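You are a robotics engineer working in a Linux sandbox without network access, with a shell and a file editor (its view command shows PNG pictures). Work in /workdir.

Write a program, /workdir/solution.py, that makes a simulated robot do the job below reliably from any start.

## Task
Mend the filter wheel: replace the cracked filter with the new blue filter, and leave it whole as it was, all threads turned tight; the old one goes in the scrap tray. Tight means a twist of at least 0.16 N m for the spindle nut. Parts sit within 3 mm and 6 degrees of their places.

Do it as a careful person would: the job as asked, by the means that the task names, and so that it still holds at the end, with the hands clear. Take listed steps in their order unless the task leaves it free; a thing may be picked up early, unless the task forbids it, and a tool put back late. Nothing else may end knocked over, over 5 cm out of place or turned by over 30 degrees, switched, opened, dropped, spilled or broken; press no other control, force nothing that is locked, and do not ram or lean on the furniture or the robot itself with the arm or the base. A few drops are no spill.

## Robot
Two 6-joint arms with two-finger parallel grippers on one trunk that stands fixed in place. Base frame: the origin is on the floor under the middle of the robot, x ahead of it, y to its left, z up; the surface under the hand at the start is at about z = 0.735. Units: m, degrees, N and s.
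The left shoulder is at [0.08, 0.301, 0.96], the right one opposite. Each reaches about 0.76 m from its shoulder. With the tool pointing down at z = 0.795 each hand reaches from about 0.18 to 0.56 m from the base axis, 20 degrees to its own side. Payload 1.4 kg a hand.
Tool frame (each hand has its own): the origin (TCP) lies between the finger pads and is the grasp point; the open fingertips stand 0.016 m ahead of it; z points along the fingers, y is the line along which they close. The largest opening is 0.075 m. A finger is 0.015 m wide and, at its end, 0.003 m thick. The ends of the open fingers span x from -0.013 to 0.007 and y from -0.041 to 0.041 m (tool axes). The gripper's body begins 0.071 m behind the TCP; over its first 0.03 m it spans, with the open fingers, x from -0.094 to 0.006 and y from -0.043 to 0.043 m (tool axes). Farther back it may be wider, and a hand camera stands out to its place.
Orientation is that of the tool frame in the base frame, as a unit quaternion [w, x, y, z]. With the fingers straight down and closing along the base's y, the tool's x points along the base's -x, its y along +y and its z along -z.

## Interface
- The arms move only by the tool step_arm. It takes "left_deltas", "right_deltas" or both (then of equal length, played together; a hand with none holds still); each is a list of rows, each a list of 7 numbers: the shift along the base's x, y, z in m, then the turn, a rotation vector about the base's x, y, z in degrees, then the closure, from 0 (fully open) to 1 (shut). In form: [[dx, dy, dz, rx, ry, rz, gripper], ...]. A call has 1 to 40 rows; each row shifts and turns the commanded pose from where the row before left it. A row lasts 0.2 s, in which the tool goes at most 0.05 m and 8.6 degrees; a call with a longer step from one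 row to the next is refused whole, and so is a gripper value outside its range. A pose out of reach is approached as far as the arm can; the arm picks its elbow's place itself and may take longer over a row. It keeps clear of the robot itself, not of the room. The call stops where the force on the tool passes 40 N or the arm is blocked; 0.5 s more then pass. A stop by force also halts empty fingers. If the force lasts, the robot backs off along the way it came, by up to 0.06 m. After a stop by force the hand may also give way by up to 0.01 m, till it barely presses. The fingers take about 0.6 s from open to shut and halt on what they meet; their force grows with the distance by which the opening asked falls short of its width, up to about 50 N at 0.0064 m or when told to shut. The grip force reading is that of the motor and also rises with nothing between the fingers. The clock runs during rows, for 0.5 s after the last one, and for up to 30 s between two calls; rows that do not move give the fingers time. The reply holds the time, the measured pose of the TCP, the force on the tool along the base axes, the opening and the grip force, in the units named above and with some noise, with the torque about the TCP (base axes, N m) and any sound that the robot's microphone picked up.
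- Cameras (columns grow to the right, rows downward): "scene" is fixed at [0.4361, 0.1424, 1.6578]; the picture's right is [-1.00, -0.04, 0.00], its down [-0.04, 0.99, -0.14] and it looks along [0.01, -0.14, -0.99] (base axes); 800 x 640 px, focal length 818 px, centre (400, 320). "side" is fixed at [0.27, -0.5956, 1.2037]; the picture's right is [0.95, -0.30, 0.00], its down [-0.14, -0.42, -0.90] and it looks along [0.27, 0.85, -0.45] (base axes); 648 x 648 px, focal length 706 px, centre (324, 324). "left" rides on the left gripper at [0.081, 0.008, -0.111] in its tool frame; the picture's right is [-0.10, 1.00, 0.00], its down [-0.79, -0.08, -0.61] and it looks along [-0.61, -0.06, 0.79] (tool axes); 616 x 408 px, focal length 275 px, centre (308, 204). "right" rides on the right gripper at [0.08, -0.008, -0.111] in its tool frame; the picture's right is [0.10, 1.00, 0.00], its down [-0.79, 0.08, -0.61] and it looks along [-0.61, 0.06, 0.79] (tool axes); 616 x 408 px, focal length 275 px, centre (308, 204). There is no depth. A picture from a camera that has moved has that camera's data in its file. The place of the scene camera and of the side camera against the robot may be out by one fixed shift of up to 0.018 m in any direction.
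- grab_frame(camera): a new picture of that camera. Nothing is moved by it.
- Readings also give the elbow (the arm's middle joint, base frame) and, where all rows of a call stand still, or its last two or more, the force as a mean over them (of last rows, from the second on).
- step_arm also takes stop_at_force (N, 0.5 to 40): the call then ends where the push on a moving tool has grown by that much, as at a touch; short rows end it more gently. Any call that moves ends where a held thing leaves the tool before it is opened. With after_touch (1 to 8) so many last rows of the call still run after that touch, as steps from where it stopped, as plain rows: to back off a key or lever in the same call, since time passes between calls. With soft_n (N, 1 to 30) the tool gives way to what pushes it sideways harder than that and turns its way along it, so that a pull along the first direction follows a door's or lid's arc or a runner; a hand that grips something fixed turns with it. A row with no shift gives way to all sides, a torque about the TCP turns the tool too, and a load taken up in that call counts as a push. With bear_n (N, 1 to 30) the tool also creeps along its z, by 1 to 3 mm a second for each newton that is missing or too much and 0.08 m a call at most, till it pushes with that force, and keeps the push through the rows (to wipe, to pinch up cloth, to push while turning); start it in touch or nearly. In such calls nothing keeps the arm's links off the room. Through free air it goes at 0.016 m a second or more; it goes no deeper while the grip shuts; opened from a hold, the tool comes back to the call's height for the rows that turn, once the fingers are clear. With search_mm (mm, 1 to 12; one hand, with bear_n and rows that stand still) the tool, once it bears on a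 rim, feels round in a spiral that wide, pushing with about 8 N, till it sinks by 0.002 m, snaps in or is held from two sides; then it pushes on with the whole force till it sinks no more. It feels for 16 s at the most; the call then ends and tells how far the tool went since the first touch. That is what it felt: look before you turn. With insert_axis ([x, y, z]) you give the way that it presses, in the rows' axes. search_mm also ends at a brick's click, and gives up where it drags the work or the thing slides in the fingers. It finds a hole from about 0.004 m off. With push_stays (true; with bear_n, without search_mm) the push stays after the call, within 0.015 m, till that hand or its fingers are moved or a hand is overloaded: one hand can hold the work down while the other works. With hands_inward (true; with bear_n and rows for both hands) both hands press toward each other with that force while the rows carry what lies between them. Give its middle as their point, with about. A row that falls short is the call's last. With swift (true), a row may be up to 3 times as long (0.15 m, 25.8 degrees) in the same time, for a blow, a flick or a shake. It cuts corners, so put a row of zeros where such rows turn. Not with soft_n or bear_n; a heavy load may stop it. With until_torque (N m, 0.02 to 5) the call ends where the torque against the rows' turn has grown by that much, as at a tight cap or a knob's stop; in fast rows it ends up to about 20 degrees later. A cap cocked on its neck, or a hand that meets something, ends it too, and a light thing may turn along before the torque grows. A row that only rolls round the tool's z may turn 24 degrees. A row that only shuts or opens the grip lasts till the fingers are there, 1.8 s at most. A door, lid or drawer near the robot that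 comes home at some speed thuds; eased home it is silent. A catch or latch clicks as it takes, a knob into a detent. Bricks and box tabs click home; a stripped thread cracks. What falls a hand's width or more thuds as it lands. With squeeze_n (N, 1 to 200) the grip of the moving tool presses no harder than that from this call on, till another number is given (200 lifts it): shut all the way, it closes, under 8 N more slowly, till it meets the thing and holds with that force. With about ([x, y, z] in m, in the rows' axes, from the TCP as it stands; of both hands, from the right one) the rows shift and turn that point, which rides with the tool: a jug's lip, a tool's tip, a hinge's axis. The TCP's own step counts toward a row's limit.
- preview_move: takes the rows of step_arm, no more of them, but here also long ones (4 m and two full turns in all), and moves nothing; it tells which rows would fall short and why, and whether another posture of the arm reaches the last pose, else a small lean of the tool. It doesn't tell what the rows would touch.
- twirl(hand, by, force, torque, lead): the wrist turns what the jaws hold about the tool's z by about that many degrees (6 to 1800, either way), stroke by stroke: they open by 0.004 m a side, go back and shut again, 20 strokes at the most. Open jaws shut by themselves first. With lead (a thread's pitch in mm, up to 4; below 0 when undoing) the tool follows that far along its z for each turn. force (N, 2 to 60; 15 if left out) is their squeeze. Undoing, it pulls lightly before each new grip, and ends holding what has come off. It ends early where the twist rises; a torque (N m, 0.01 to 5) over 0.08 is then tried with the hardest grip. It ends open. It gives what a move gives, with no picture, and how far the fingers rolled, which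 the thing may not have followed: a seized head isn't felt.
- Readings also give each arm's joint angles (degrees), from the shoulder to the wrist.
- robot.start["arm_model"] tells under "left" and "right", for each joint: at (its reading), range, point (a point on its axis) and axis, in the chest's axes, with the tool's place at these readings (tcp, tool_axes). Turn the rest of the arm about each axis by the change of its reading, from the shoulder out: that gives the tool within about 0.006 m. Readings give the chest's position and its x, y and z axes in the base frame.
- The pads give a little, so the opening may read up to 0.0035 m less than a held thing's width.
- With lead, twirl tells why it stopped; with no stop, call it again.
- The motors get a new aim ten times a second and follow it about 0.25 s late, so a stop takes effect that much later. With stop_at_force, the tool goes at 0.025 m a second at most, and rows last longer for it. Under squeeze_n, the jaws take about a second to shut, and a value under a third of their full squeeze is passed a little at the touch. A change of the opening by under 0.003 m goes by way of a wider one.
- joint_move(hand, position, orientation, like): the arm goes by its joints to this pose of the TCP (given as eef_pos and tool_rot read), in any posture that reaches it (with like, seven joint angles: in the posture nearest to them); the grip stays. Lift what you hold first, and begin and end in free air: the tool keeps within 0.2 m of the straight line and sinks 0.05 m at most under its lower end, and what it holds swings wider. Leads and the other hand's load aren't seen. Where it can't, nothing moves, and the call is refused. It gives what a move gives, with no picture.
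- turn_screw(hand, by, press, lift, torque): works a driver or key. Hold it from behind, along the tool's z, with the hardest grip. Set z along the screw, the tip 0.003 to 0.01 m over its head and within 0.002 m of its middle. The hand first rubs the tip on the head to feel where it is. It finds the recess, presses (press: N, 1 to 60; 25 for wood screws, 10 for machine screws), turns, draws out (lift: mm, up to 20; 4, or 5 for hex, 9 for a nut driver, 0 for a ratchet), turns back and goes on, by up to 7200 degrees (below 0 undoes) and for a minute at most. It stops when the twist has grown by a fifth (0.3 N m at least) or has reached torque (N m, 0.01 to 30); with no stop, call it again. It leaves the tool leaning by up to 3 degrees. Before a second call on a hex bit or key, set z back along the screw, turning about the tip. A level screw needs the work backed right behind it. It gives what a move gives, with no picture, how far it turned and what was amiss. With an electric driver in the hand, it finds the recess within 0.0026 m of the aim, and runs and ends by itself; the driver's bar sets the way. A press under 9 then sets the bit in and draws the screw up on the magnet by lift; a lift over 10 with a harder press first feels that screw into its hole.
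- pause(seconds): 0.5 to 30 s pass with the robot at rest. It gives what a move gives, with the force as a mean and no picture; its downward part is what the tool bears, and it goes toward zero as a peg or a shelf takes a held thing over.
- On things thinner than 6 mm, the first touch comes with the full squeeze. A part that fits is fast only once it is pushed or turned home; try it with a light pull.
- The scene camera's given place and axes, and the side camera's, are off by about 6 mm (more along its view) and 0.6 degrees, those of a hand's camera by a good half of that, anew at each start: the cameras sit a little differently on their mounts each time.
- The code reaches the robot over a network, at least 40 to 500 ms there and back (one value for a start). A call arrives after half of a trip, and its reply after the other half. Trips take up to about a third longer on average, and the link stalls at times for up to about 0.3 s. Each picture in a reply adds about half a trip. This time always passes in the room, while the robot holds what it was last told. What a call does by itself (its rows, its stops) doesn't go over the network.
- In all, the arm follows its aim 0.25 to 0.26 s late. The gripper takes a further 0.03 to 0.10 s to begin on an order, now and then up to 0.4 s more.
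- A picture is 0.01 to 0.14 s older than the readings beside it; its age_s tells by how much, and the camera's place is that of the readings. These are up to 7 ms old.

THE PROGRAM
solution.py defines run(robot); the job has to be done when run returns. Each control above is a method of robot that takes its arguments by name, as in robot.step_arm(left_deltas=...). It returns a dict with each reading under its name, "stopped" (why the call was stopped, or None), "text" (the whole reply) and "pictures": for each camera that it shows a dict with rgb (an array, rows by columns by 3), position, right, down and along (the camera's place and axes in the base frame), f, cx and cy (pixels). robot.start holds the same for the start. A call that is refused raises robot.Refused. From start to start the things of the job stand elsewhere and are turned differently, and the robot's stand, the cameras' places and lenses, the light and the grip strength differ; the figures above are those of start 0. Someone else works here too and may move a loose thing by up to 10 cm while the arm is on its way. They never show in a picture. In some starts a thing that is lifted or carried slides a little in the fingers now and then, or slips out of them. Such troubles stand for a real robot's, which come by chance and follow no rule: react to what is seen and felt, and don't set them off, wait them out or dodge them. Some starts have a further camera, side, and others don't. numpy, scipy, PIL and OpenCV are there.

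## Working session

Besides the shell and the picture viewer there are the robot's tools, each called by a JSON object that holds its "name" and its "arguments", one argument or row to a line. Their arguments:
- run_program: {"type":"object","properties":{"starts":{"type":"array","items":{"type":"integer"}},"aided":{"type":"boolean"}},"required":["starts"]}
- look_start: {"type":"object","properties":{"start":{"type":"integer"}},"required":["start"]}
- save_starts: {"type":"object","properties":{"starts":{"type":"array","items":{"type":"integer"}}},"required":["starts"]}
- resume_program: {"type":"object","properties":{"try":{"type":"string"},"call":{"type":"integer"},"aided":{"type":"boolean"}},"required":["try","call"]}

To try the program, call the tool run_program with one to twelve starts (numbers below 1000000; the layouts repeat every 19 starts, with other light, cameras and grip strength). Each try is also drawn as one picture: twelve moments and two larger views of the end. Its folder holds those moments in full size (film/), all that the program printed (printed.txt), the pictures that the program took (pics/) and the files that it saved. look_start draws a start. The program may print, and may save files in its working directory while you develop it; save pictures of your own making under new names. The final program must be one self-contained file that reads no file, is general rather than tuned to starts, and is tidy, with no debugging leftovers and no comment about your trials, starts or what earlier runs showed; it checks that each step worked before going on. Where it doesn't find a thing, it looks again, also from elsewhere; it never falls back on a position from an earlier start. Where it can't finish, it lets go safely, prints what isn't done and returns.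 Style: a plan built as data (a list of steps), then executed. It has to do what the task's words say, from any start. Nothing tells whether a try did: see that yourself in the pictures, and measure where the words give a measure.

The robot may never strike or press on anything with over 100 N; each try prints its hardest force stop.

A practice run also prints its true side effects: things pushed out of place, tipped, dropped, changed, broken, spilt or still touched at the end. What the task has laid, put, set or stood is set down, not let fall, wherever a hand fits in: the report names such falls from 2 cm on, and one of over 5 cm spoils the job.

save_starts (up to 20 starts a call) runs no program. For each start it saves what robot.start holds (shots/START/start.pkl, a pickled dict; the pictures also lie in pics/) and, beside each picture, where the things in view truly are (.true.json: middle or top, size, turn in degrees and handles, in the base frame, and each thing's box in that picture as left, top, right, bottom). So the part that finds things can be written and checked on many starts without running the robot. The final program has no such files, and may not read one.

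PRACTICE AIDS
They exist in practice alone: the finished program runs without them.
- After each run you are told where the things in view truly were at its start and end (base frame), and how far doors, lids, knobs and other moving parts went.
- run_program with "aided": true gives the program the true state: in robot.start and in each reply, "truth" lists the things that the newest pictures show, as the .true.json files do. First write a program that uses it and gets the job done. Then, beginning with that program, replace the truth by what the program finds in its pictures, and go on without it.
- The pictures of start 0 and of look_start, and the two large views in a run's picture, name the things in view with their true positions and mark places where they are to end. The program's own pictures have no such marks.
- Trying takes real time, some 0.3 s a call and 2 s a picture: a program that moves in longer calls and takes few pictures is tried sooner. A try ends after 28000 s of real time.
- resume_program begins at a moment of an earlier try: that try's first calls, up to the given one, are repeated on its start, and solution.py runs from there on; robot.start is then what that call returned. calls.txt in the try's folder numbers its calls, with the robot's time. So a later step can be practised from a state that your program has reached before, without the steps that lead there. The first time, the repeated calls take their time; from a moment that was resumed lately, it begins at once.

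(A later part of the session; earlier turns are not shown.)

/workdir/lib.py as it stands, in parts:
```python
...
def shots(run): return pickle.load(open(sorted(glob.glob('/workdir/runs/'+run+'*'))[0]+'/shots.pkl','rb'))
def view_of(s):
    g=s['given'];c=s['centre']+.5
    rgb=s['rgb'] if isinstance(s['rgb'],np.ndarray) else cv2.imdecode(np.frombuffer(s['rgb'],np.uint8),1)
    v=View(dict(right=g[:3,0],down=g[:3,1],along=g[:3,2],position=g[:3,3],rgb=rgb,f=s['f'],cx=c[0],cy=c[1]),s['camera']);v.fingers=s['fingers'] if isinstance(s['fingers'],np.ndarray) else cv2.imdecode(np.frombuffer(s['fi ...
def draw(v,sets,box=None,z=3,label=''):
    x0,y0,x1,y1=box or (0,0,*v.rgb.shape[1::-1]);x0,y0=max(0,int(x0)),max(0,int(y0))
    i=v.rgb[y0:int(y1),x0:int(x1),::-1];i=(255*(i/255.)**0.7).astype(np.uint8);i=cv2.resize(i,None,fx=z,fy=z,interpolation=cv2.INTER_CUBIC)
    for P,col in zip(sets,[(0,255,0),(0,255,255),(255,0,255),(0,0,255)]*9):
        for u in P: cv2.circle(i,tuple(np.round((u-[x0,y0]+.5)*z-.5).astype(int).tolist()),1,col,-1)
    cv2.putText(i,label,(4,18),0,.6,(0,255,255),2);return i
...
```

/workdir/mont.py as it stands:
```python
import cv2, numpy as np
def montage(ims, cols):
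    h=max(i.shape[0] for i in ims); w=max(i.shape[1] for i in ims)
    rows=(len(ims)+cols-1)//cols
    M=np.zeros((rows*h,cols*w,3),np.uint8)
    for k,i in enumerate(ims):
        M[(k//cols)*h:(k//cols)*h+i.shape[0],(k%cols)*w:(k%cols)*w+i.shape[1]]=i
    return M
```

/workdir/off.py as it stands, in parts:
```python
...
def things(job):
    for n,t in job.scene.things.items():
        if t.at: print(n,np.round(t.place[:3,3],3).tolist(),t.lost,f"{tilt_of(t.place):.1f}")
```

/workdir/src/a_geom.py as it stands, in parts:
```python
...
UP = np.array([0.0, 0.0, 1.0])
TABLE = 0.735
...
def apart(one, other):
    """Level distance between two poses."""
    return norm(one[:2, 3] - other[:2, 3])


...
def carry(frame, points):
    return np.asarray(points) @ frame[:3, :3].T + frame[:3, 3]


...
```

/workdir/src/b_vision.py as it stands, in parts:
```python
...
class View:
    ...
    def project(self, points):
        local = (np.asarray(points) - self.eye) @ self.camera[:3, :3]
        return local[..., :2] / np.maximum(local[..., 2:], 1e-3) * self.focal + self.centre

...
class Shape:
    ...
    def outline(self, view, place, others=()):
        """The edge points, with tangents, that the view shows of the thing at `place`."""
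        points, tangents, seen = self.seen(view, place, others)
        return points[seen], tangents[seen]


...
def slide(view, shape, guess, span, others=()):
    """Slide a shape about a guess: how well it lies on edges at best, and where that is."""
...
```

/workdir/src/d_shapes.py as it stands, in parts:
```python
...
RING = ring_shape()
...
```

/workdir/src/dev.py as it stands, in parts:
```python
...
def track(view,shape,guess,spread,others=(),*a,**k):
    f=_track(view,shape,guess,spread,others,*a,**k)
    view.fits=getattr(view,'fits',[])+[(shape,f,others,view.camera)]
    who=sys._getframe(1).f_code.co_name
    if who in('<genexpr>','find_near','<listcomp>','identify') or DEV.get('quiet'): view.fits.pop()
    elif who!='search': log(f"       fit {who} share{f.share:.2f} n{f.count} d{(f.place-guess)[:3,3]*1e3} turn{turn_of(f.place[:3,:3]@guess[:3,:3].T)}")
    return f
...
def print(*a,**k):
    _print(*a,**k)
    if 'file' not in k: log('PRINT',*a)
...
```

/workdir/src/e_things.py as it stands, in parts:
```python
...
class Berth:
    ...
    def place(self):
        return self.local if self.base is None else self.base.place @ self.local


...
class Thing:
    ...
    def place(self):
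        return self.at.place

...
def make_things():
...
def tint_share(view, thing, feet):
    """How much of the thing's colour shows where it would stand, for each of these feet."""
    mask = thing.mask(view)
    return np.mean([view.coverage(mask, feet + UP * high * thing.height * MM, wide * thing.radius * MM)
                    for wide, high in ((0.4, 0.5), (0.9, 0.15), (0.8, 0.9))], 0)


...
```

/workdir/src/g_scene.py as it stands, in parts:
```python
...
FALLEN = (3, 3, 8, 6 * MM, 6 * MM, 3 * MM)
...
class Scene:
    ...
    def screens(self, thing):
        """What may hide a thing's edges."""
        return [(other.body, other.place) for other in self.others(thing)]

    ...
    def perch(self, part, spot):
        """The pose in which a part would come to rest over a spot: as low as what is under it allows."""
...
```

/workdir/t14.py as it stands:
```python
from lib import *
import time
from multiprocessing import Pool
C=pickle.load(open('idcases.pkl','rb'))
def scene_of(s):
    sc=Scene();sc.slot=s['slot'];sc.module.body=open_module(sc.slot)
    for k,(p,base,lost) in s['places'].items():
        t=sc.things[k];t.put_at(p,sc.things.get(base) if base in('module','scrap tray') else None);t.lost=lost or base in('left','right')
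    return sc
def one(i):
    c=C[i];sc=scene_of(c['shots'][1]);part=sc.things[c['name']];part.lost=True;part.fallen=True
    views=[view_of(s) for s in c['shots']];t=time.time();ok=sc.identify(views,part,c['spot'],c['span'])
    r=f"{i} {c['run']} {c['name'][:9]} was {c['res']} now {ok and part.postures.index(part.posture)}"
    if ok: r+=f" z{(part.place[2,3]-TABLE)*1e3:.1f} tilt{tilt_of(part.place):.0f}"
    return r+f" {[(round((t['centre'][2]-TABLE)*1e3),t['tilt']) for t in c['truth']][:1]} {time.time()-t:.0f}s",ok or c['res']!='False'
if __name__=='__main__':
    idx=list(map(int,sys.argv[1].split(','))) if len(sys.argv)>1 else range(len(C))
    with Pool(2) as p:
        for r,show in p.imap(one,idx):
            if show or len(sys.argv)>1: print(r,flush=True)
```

View /workdir/v/a.png

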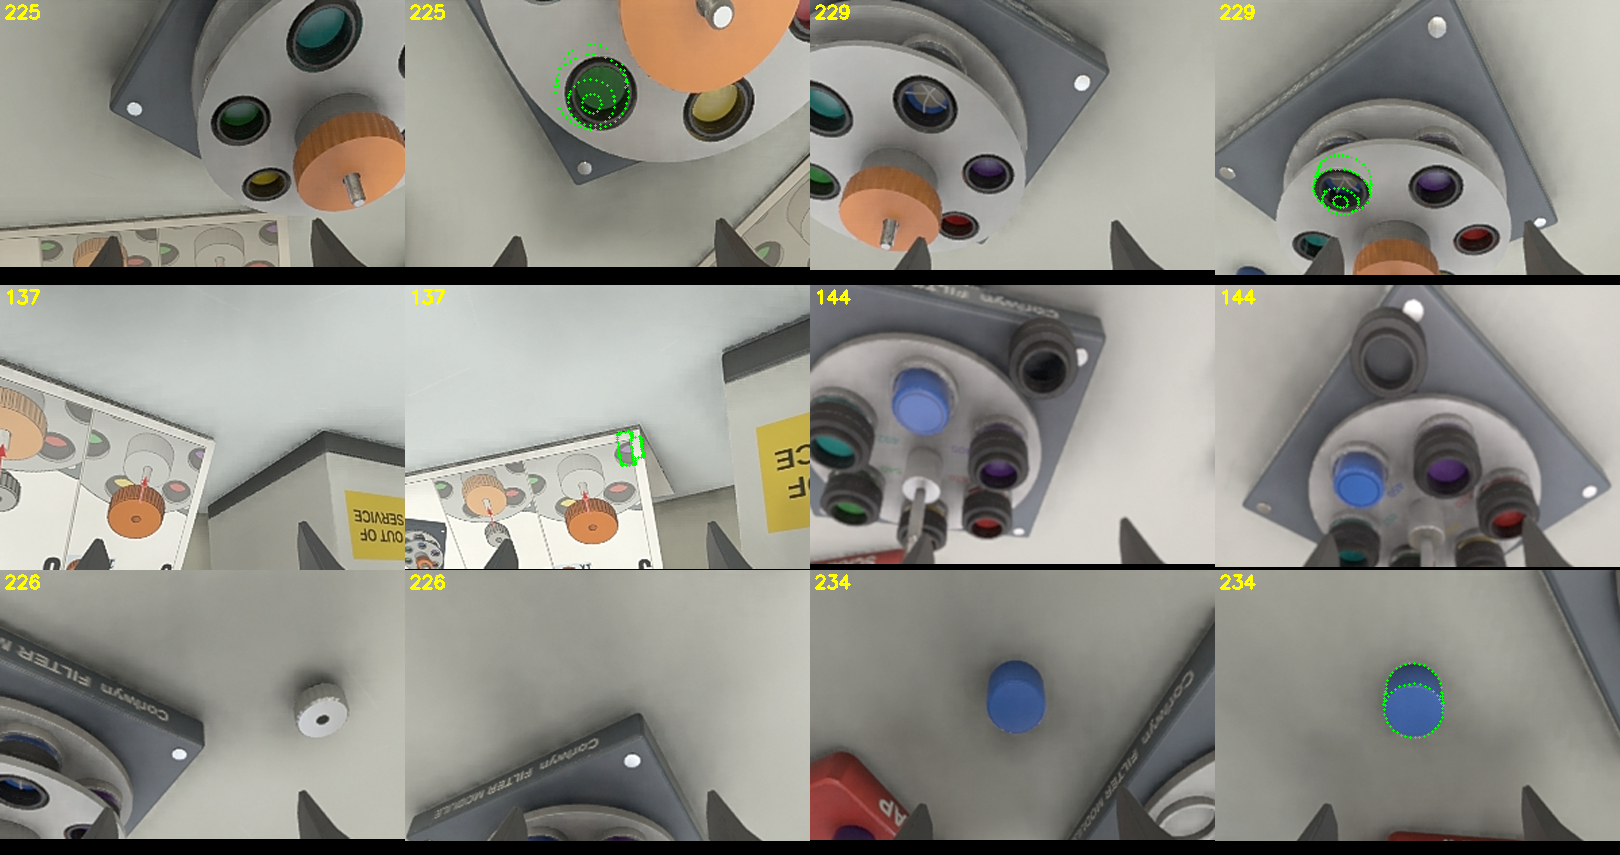

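```bash
cd /workdir && cat > t19.py <<'E'
from t14 import *
c=C[144];sc=scene_of(c['shots'][1]);part=sc.things[c['name']];part.lost=True;scr=sc.screens(part)
p=np.array([0.458,0.128,0])-np.array([0.511,0.062,0])+sc.module.place[:3,3]
for s in c['shots']:
    v=view_of(s);g=sc.perch(part,p);print(g[:3,3]*1e3)
    sco,pl=slide(v,RING,g,.014,scr);f=track(v,RING,pl,FALLEN,scr);print(sco,len(RING.outline(v,g,scr)[0]),f.share,f.count,f.place[:3,3]*1e3,tint_share(v,part,f.place[None,:3,3]))
    line=np.arange(-.05,.051,.02);R=[]
    for x,y in product(line,line):
        g=sc.perch(part,c['spot']+(x,y,0));sco,pl=slide(v,RING,g,.014,scr);R.append((round(float(sco),2),len(RING.outline(v,g,scr)[0]),round(apart(pl,f.place)*1e3),round((g[2,3]-TABLE)*1e3)))
    print(sorted(R)[::-1][:10])
E
python3 t19.py; grep -n "identify new" -A75 runs/037_start7/log.txt | tail -76 | grep -v "near \|jaws" | cut -c1-150 | head -44
```

```text
[442.89 122.43 758.  ]
0.6393207 68 0.782608695652174 54 [441.3  122.01 758.43] [1.]
[(0.78, 16, 96, 31), (0.76, 47, 74, 56), (0.76, 39, 66, 60), (0.75, 36, 49, 31), (0.72, 32, 50, 31), (0.7, 59, 27, 60), (0.65, 33, 61, 31), (0.65, 32, 71, 31), (0.64, 30, 58, 0), (0.64, 19, 71, 31)]
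[442.89 122.43 758.  ]
0.62718356 69 0.7101449275362319 49 [442.18 121.99 758.24] [1.]
[(0.83, 24, 55, 31), (0.74, 24, 57, 31), (0.7, 44, 73, 56), (0.69, 38, 50, 50), (0.65, 47, 53, 31), (0.64, 64, 42, 50), (0.64, 58, 37, 60), (0.64, 41, 57, 31), (0.63, 69, 0, 23), (0.62, 42, 58, 31)]
629- 434 t614 l travel n7 cmd[18.51  8.82 15.64] got[17.68  8.38 15.7 ] at[-140.86   94.78   68.32] y28 l12 F[-5.4 -0.2  1.2] Mz-0.03 w75.0
630- 435 look#101 left examine
632- 437 t618 l travel n9 cmd[ -2.98 -18.81  -1.43] got[ -1.71 -18.29  -2.3 ] at[-141.87   76.67   66.82] y-32 l12 F[-0.3  0.5  1.3] Mz-0.04 w75.0
633- 438 look#102 left examine
634:       identify new filter at[379.16 289.52 734.85] span0.01: 2 [0.12 0.06 0.61] heading0 10.0s
636- 440 t630 l travel n11 cmd[-9.42 13.45  3.06] got[-9.42 12.2   7.34] at[-151.79   88.99   74.27] y30 l30 F[-5.5 -0.7  0.9] Mz-0.03 w33.8
637- 441 look#103 left aim
638-       new filter share0.77 n40 tries2 d[-0.84  0.01 -1.6 ] turn[-0.21 -0.2  -0.01]
639- 442 t632 l close_in n4 cmd[ -1.55  -0.36 -27.42] got[ -2.93  -0.26 -27.52] at[-154.72   88.73   46.75] y30 l30 F[-0.7  0.   1.8] Mz-0.02 w33.8
640- 443 look#104 left aim
641-       new filter share0.73 n37 tries2 d[ 0.51 -0.68 -2.29] turn[-0.47 -0.62 -0.12]
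642- 444 t633 l close_in n2 cmd[  1.86  -0.75 -14.14] got[  1.68  -0.44 -13.7 ] at[-153.04   88.29   33.05] y30 l30 F[-2.  -0.6  0.8] Mz0.03 w33.8
643- 445 look#105 left aim
644- 446 t636 l close_in n5 cmd[  0.19  -0.49 -18.26] got[  0.38  -1.32 -11.2 ] at[-152.66   86.96   21.85] y30 l30 F[-1.2  1.5 10.8] Mz0.21 w33.5
645- 447 look#106 left aim
646- 448 t637 l close_in n4 cmd[ -0.95   0.01 -14.99] got[-2.16 -1.2  -2.3 ] at[-154.82   85.77   19.55] y30 l32 F[-1.2  6.1 27.7] Mz0.76 w33.0
647- 449 look#107 left aim
648-PRINT rescue ends new filter False [375.49 287.32 -14.6 ] None [([0.372, 0.292, 0.744], 180)]
649-PRINT fit new filter: the fingers do not get round the new filter
651- 451 t642 l recover n14 cmd[-0.   -0.   70.19] got[ 2.79 -1.05 47.88] at[-153.57   86.86   68.05] y30 l30 F[ 5.6  1.5 -2.9] Mz0.01 w41.1
653- 453 t647 l travel n3 cmd[-3.09  2.3  -9.12] got[ -5.67   0.99 -11.14] at[-158.93   87.94   57.91] y50 l30 F[ 4.   1.3 -3.1] Mz-0.03 w34.4
654- 454 look#108 left aim
655-       new filter share0.94 n50 tries1 d[4.29 2.19 0.87] turn[ 0.06 -0.83  0.  ]
656- 455 t649 l close_in n4 cmd[  5.73   2.11 -23.65] got[  6.36   1.35 -22.65] at[-152.57   89.29   35.26] y50 l30 F[-4.9 -0.5  1.8] Mz-0.01 w34.4
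657- 456 look#109 left aim
658-       new filter share0.96 n49 tries1 d[-0.93  0.09  1.46] turn[ 0.11 -0.07 -0.  ]
659- 457 t651 l close_in n2 cmd[ -1.49   0.69 -11.54] got[ -0.21   0.72 -11.44] at[-152.78   90.01   23.82] y50 l30 F[-1.  -0.2  2. ] Mz0.02 w34.4
660- 458 look#110 left aim
661- 459 t652 l close_in n3 cmd[-1.01  0.03 -9.42] got[-0.79 -1.01 -5.33] at[-153.58   89.     18.49] y51 l31 F[6.4 3.3 2.6] Mz-0.05 w34.3
662- 460 look#111 left aim
663- 461 t654 l close_in n3 cmd[ -0.69  -0.4  -10.13] got[-1.1  -0.37 -1.93] at[-154.68   88.63   16.57] y51 l31 F[ 3.9  6.3 17.2] Mz-0.21 w34.3
664- 462 look#112 left aim
665-PRINT rescue ends new filter False [377.21 287.84 -11.3 ] None [([0.372, 0.292, 0.744], 180)]
666-PRINT fit new filter: the fingers do not get round the new filter
668- 464 t660 l recover n15 cmd[-0.02 -0.01 70.23] got[-1.06  2.31 54.  ] at[-154.86   89.77   72.79] y50 l30 F[ 2.2  0.8 -2.7] Mz0.06 w42.2
670- 466 t664 l travel n2 cmd[ -0.66  -2.98 -11.6 ] got[ 1.3  -2.69 -9.41] at[-153.57   87.07   63.17] y40 l30 F[-4.6 -1.4  2.4] Mz0.08 w33.6
671- 467 look#113 left aim
672-       new filter share1.00 n52 tries1 d[ 1.83  0.37 -1.78] turn[-0.05 -0.55 -0.  ]
673- 468 t666 l close_in n4 cmd[  0.25   0.94 -28.36] got[ -1.26   1.58 -27.02] at[-154.82   88.65   36.15] y40 l30 F[-2.4 -0.7  1.1] Mz0.02 w33.6
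674- 469 look#114 left aim
675-       new filter share0.98 n50 tries1 d[0.18 1.5  0.65] turn[-0.03 -0.58  0.  ]
676- 470 t667 l close_in n2 cmd[  1.7    0.87 -12.56] got[  1.73   0.36 -12.55] at[-153.09   89.01   23.6 ] y40 l30 F[-2.9 -0.8  0.8] Mz0.01 w33.6
677- 471 look#115 left aim
678- 472 t669 l close_in n3 cmd[-0.12  0.51 -8.64] got[ 0.1  -0.12 -5.29] at[-152.99   88.89   18.31] y40 l30 F[-0.1  0.9  6.1] Mz-0.10 w33.6
```

```bash
cd /workdir && cat > t20.py <<'E'
from lib import *
ims=[]
for a in sys.argv[1:]:
    run,name,idx=a.split(':');S=shots(run)
    for i in map(int,idx.split(',')):
        s=S[i];v=view_of(s);T=make_things()[name];p=S[i+1]['places'][name][0];u=v.project(p[:3,3]+UP*.012)
        k=int(os.environ.get('K',2));ims.append(draw(v,[v.project(carry(p,T.postures[k].shape.outline(v,p)[0]))],(u[0]-55,u[1]-55,u[0]+55,u[1]+55),2.8,f"{i} z{(p[2,3]-TABLE)*1e3:.0f}"))
cv2.imwrite('v/a.png',montage(ims,5))
E
python3 t20.py "037_start7:new filter:103,104,105,106,107,108,109,110,111,112"; sed -n 560,628p runs/037_start7/log.txt | grep "identify\|close_in\|shut_on\|take_hold\|let_go\|PRINT\|feel" | cut -c1-170 | head -30
```

```text
 380 look#89 left take_hold
       fit take_hold share0.79 n45 d[-0.99 -0.88  0.51] turn[ 0.62  0.13 -0.01]
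PRINT DROP new filter at [427.29 121.82  63.67] rel [-108.8   -81.59   63.67]
PRINT fit new filter: the new filter slipped out of the fingers
       identify new filter at[460.  80. 735.] span0.02: 2 [-3.33  1.57  2.74] heading0 5.1s
 399 t577 l close_in n4 cmd[ -0.13   1.82 -26.32] got[ -0.12   2.03 -24.66] at[ -79.74 -120.83   52.99] y-20 l10 F[-0.2  0.8  1.7] Mz-0.03 w34.1
 401 t579 l close_in n2 cmd[  0.11   0.75 -14.48] got[  0.6    1.57 -14.51] at[ -79.14 -119.27   38.48] y-20 l10 F[-5.9  2.6  0.9] Mz0.08 w34.1
 403 t581 l close_in n3 cmd[ -0.54  -1.02 -11.37] got[ -0.7    0.13 -11.08] at[ -79.85 -119.14   27.4 ] y-20 l10 F[ 0.2 -0.3  0.9] Mz0.00 w34.1
 405 t582 l close_in n2 cmd[ 0.02 -1.74 -7.32] got[ 0.26 -1.59 -6.98] at[ -79.58 -120.73   20.42] y-20 l10 F[0.  0.1 1.3] Mz-0.01 w34.1
 408 look#98 left take_hold
       fit take_hold share0.70 n26 d[0.17 0.51 0.08] turn[ 0.26  0.5  -0.01]
 414 t593 l feel n1 cmd[ 0.01  0.   -2.26] got[-0.21  0.11 -1.58] at[-158.76   87.29   47.83] y-20 l13 F[ 0.   0.  -0.1] Mz0.03 w23.7
 415 t594 l feel n1 cmd[ 0.01  0.   -2.26] got[ 0.49 -0.61 -2.7 ] at[-158.27   86.69   45.13] y-20 l13 F[-1.3 -0.9  2.1] Mz-0.03 w23.7
 416 t595 l feel n1 cmd[ 0.01  0.   -2.26] got[-0.61 -0.18 -2.18] at[-158.88   86.51   42.96] y-20 l13 F[-1.4 -0.7  0.7] Mz0.04 w23.7
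 417 t596 l feel n1 cmd[ 0.01  0.   -2.26] got[-0.31  0.2  -1.61] at[-159.19   86.71   41.35] y-20 l13 F[ 0.1 -0.2  2.1] Mz0.02 w23.7
 418 t597 l feel n1 cmd[ 0.01  0.   -2.26] got[-0.41  0.3  -3.17] at[-159.6    87.01   38.18] y-20 l13 F[-0.8 -0.4  1.2] Mz0.00 w23.7
 419 t598 l feel n1 cmd[ 0.01  0.   -2.26] got[ 0.1   0.77 -1.99] at[-159.5    87.78   36.19] y-20 l13 F[-1.5 -0.7  0.8] Mz0.03 w23.7
 420 t599 l feel n1 cmd[ 0.01  0.   -2.26] got[ 0.09 -0.78 -1.61] at[-159.41   87.     34.58] y-20 l13 F[-0.5 -0.7  1.6] Mz-0.01 w23.7
 421 t600 l feel n1 cmd[ 0.01  0.   -2.26] got[ 0.09  0.19 -2.39] at[-159.32   87.19   32.19] y-20 l13 F[0.3 0.2 0.6] Mz0.03 w23.7
 422 t601 l feel n1 cmd[ 0.01  0.   -2.26] got[-0.31  0.49 -2.39] at[-159.63   87.69   29.8 ] y-20 l13 F[-0.8 -1.   0.8] Mz0.04 w23.7
 423 t602 l feel n1 cmd[ 0.01  0.   -2.26] got[-0.01 -0.68 -2.67] at[-159.64   87.01   27.13] y-20 l13 F[-0.9  0.2  2.5] Mz0.00 w23.7
 424 t602 l feel n1 cmd[ 0.01  0.   -2.26] got[-0.    0.39 -1.39] at[-159.64   87.4    25.74] y-20 l13 F[-0.7  0.6  0.5] Mz0.02 w23.7
 425 t603 l feel n1 cmd[ 0.01  0.   -2.26] got[ 0.49  0.87 -3.09] at[-159.15   88.27   22.65] y-20 l13 F[-0.5 -1.3  1.4] Mz0.03 w23.7
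 426 t604 l feel n1 cmd[ 0.01  0.   -2.26] got[-0.21 -1.07 -2.  ] at[-159.36   87.19   20.65] y-20 l13 F[-0.2  0.   0.6] Mz0.02 w23.7
 427 t606 l feel n1 cmd[ 0.01  0.   -2.26] got[ 0.09  0.48 -1.39] at[-159.27   87.68   19.25] y-20 l13 F[-0.5 -0.8  2.6] Mz0.00 w23.7
 428 t606 l feel n1 cmd[ 0.01  0.   -2.26] got[-0.11 -0.87 -0.98] at[-159.37   86.81   18.27] y-20 l13 F[-3.4  0.3 10.8] Mz-0.01 w23.7
 429 t607 l feel n1 cmd[-0.01 -0.    2.26] got[ 0.3 -0.3  0.7] at[-159.07   86.51   18.97] y-20 l13 F[-1.5  1.1  4.7] Mz-0.02 w23.7
 431 t610 l let_go n6 cmd[-0.13 -0.   35.16] got[ 0.43 -0.3  33.94] at[-158.44   86.01   52.52] y-20 l13 F[ 3.8  0.9 -2. ] Mz-0.01 w33.7
```

View /workdir/v/a.png

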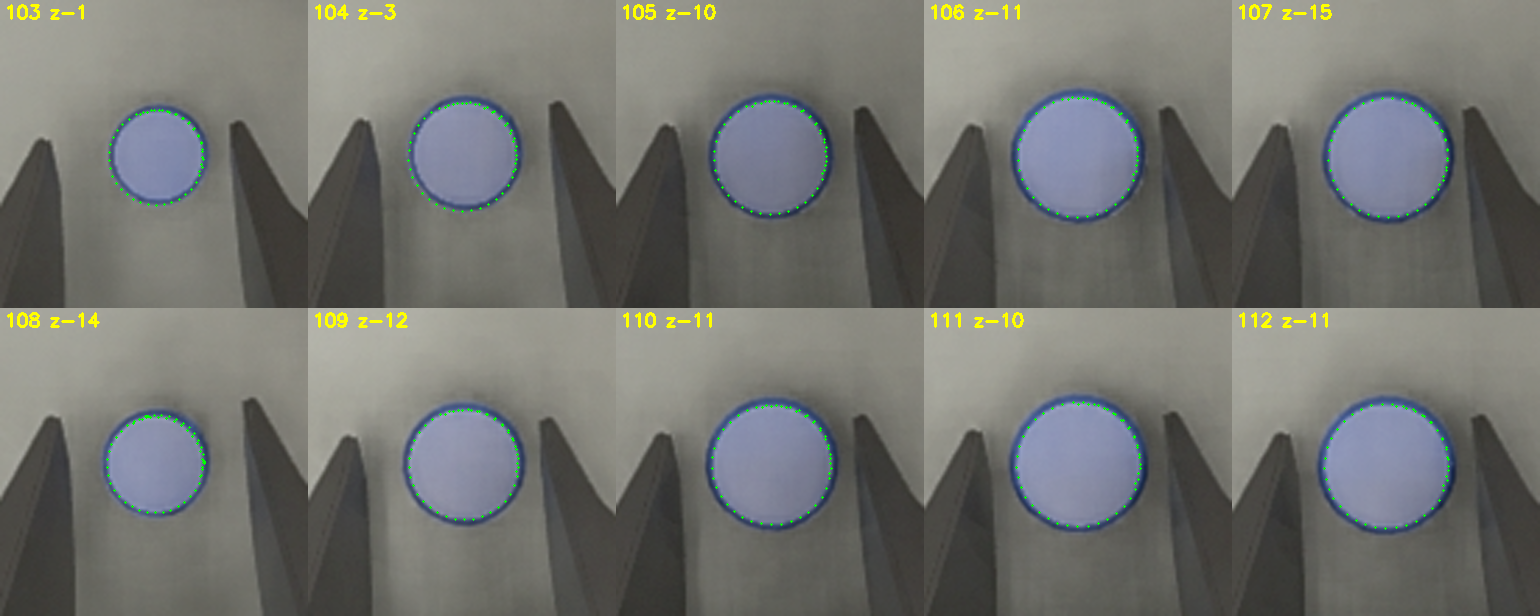

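```bash
cd /workdir && ls && wc -l src/* && cat build.sh && mkdir -p old && cp -r src old/src_037
```

```text
__pycache__
ba.py
build.sh
crop.py
e.py
e1.py
e2.py
e3.py
e4.py
e5.py
ed.py
f1.py
f2.py
f3.py
f4.py
f5.py
f6.py
f7.py
fails.py
fing.pkl
fing.py
fit1.py
fit2.py
gcol.py
handfit.py
idcases.pkl
kin.py
lg.sh
lib.py
mg.py
mont.py
nb.py
off.py
old
ortho.py
p1.py
p2.py
pics
runs
shots
show.py
slides.py
solution.py
src
st.sh
start0
t.py
t10.py
t11.py
t12.py
t13.py
t14.py
t15.py
t16.py
t17.py
t18.py
t19.py
t2.py
t20.py
t3.py
t4.py
t5.py
t6.py
t7.py
t8.py
t9.py
tab.py
trk.py
v
x_break.py
x_drag.py
x_drop.py
x_far.py
x_lay.py
x_osc.py
z.py
  100 src/a_geom.py
  349 src/b_vision.py
   88 src/c_kin.py
   65 src/d_shapes.py
  122 src/dev.py
  225 src/e_things.py
   13 src/exp.py
  149 src/f_arm.py
  246 src/g_scene.py
  670 src/h_job.py
 2027 total
# sh build.sh final | sh build.sh [RESUME python expr] [UNTIL] [extra file]
cat src/[a-z]_*.py > solution.py
if [ "$1" != final ]; then cat src/dev.py >> solution.py; echo "RESUME=${1:-None};UNTIL=${2:-None}" >> solution.py; [ -n "$3" ] && cat $3 >> solution.py; fi
python3 -m py_compile solution.py
```

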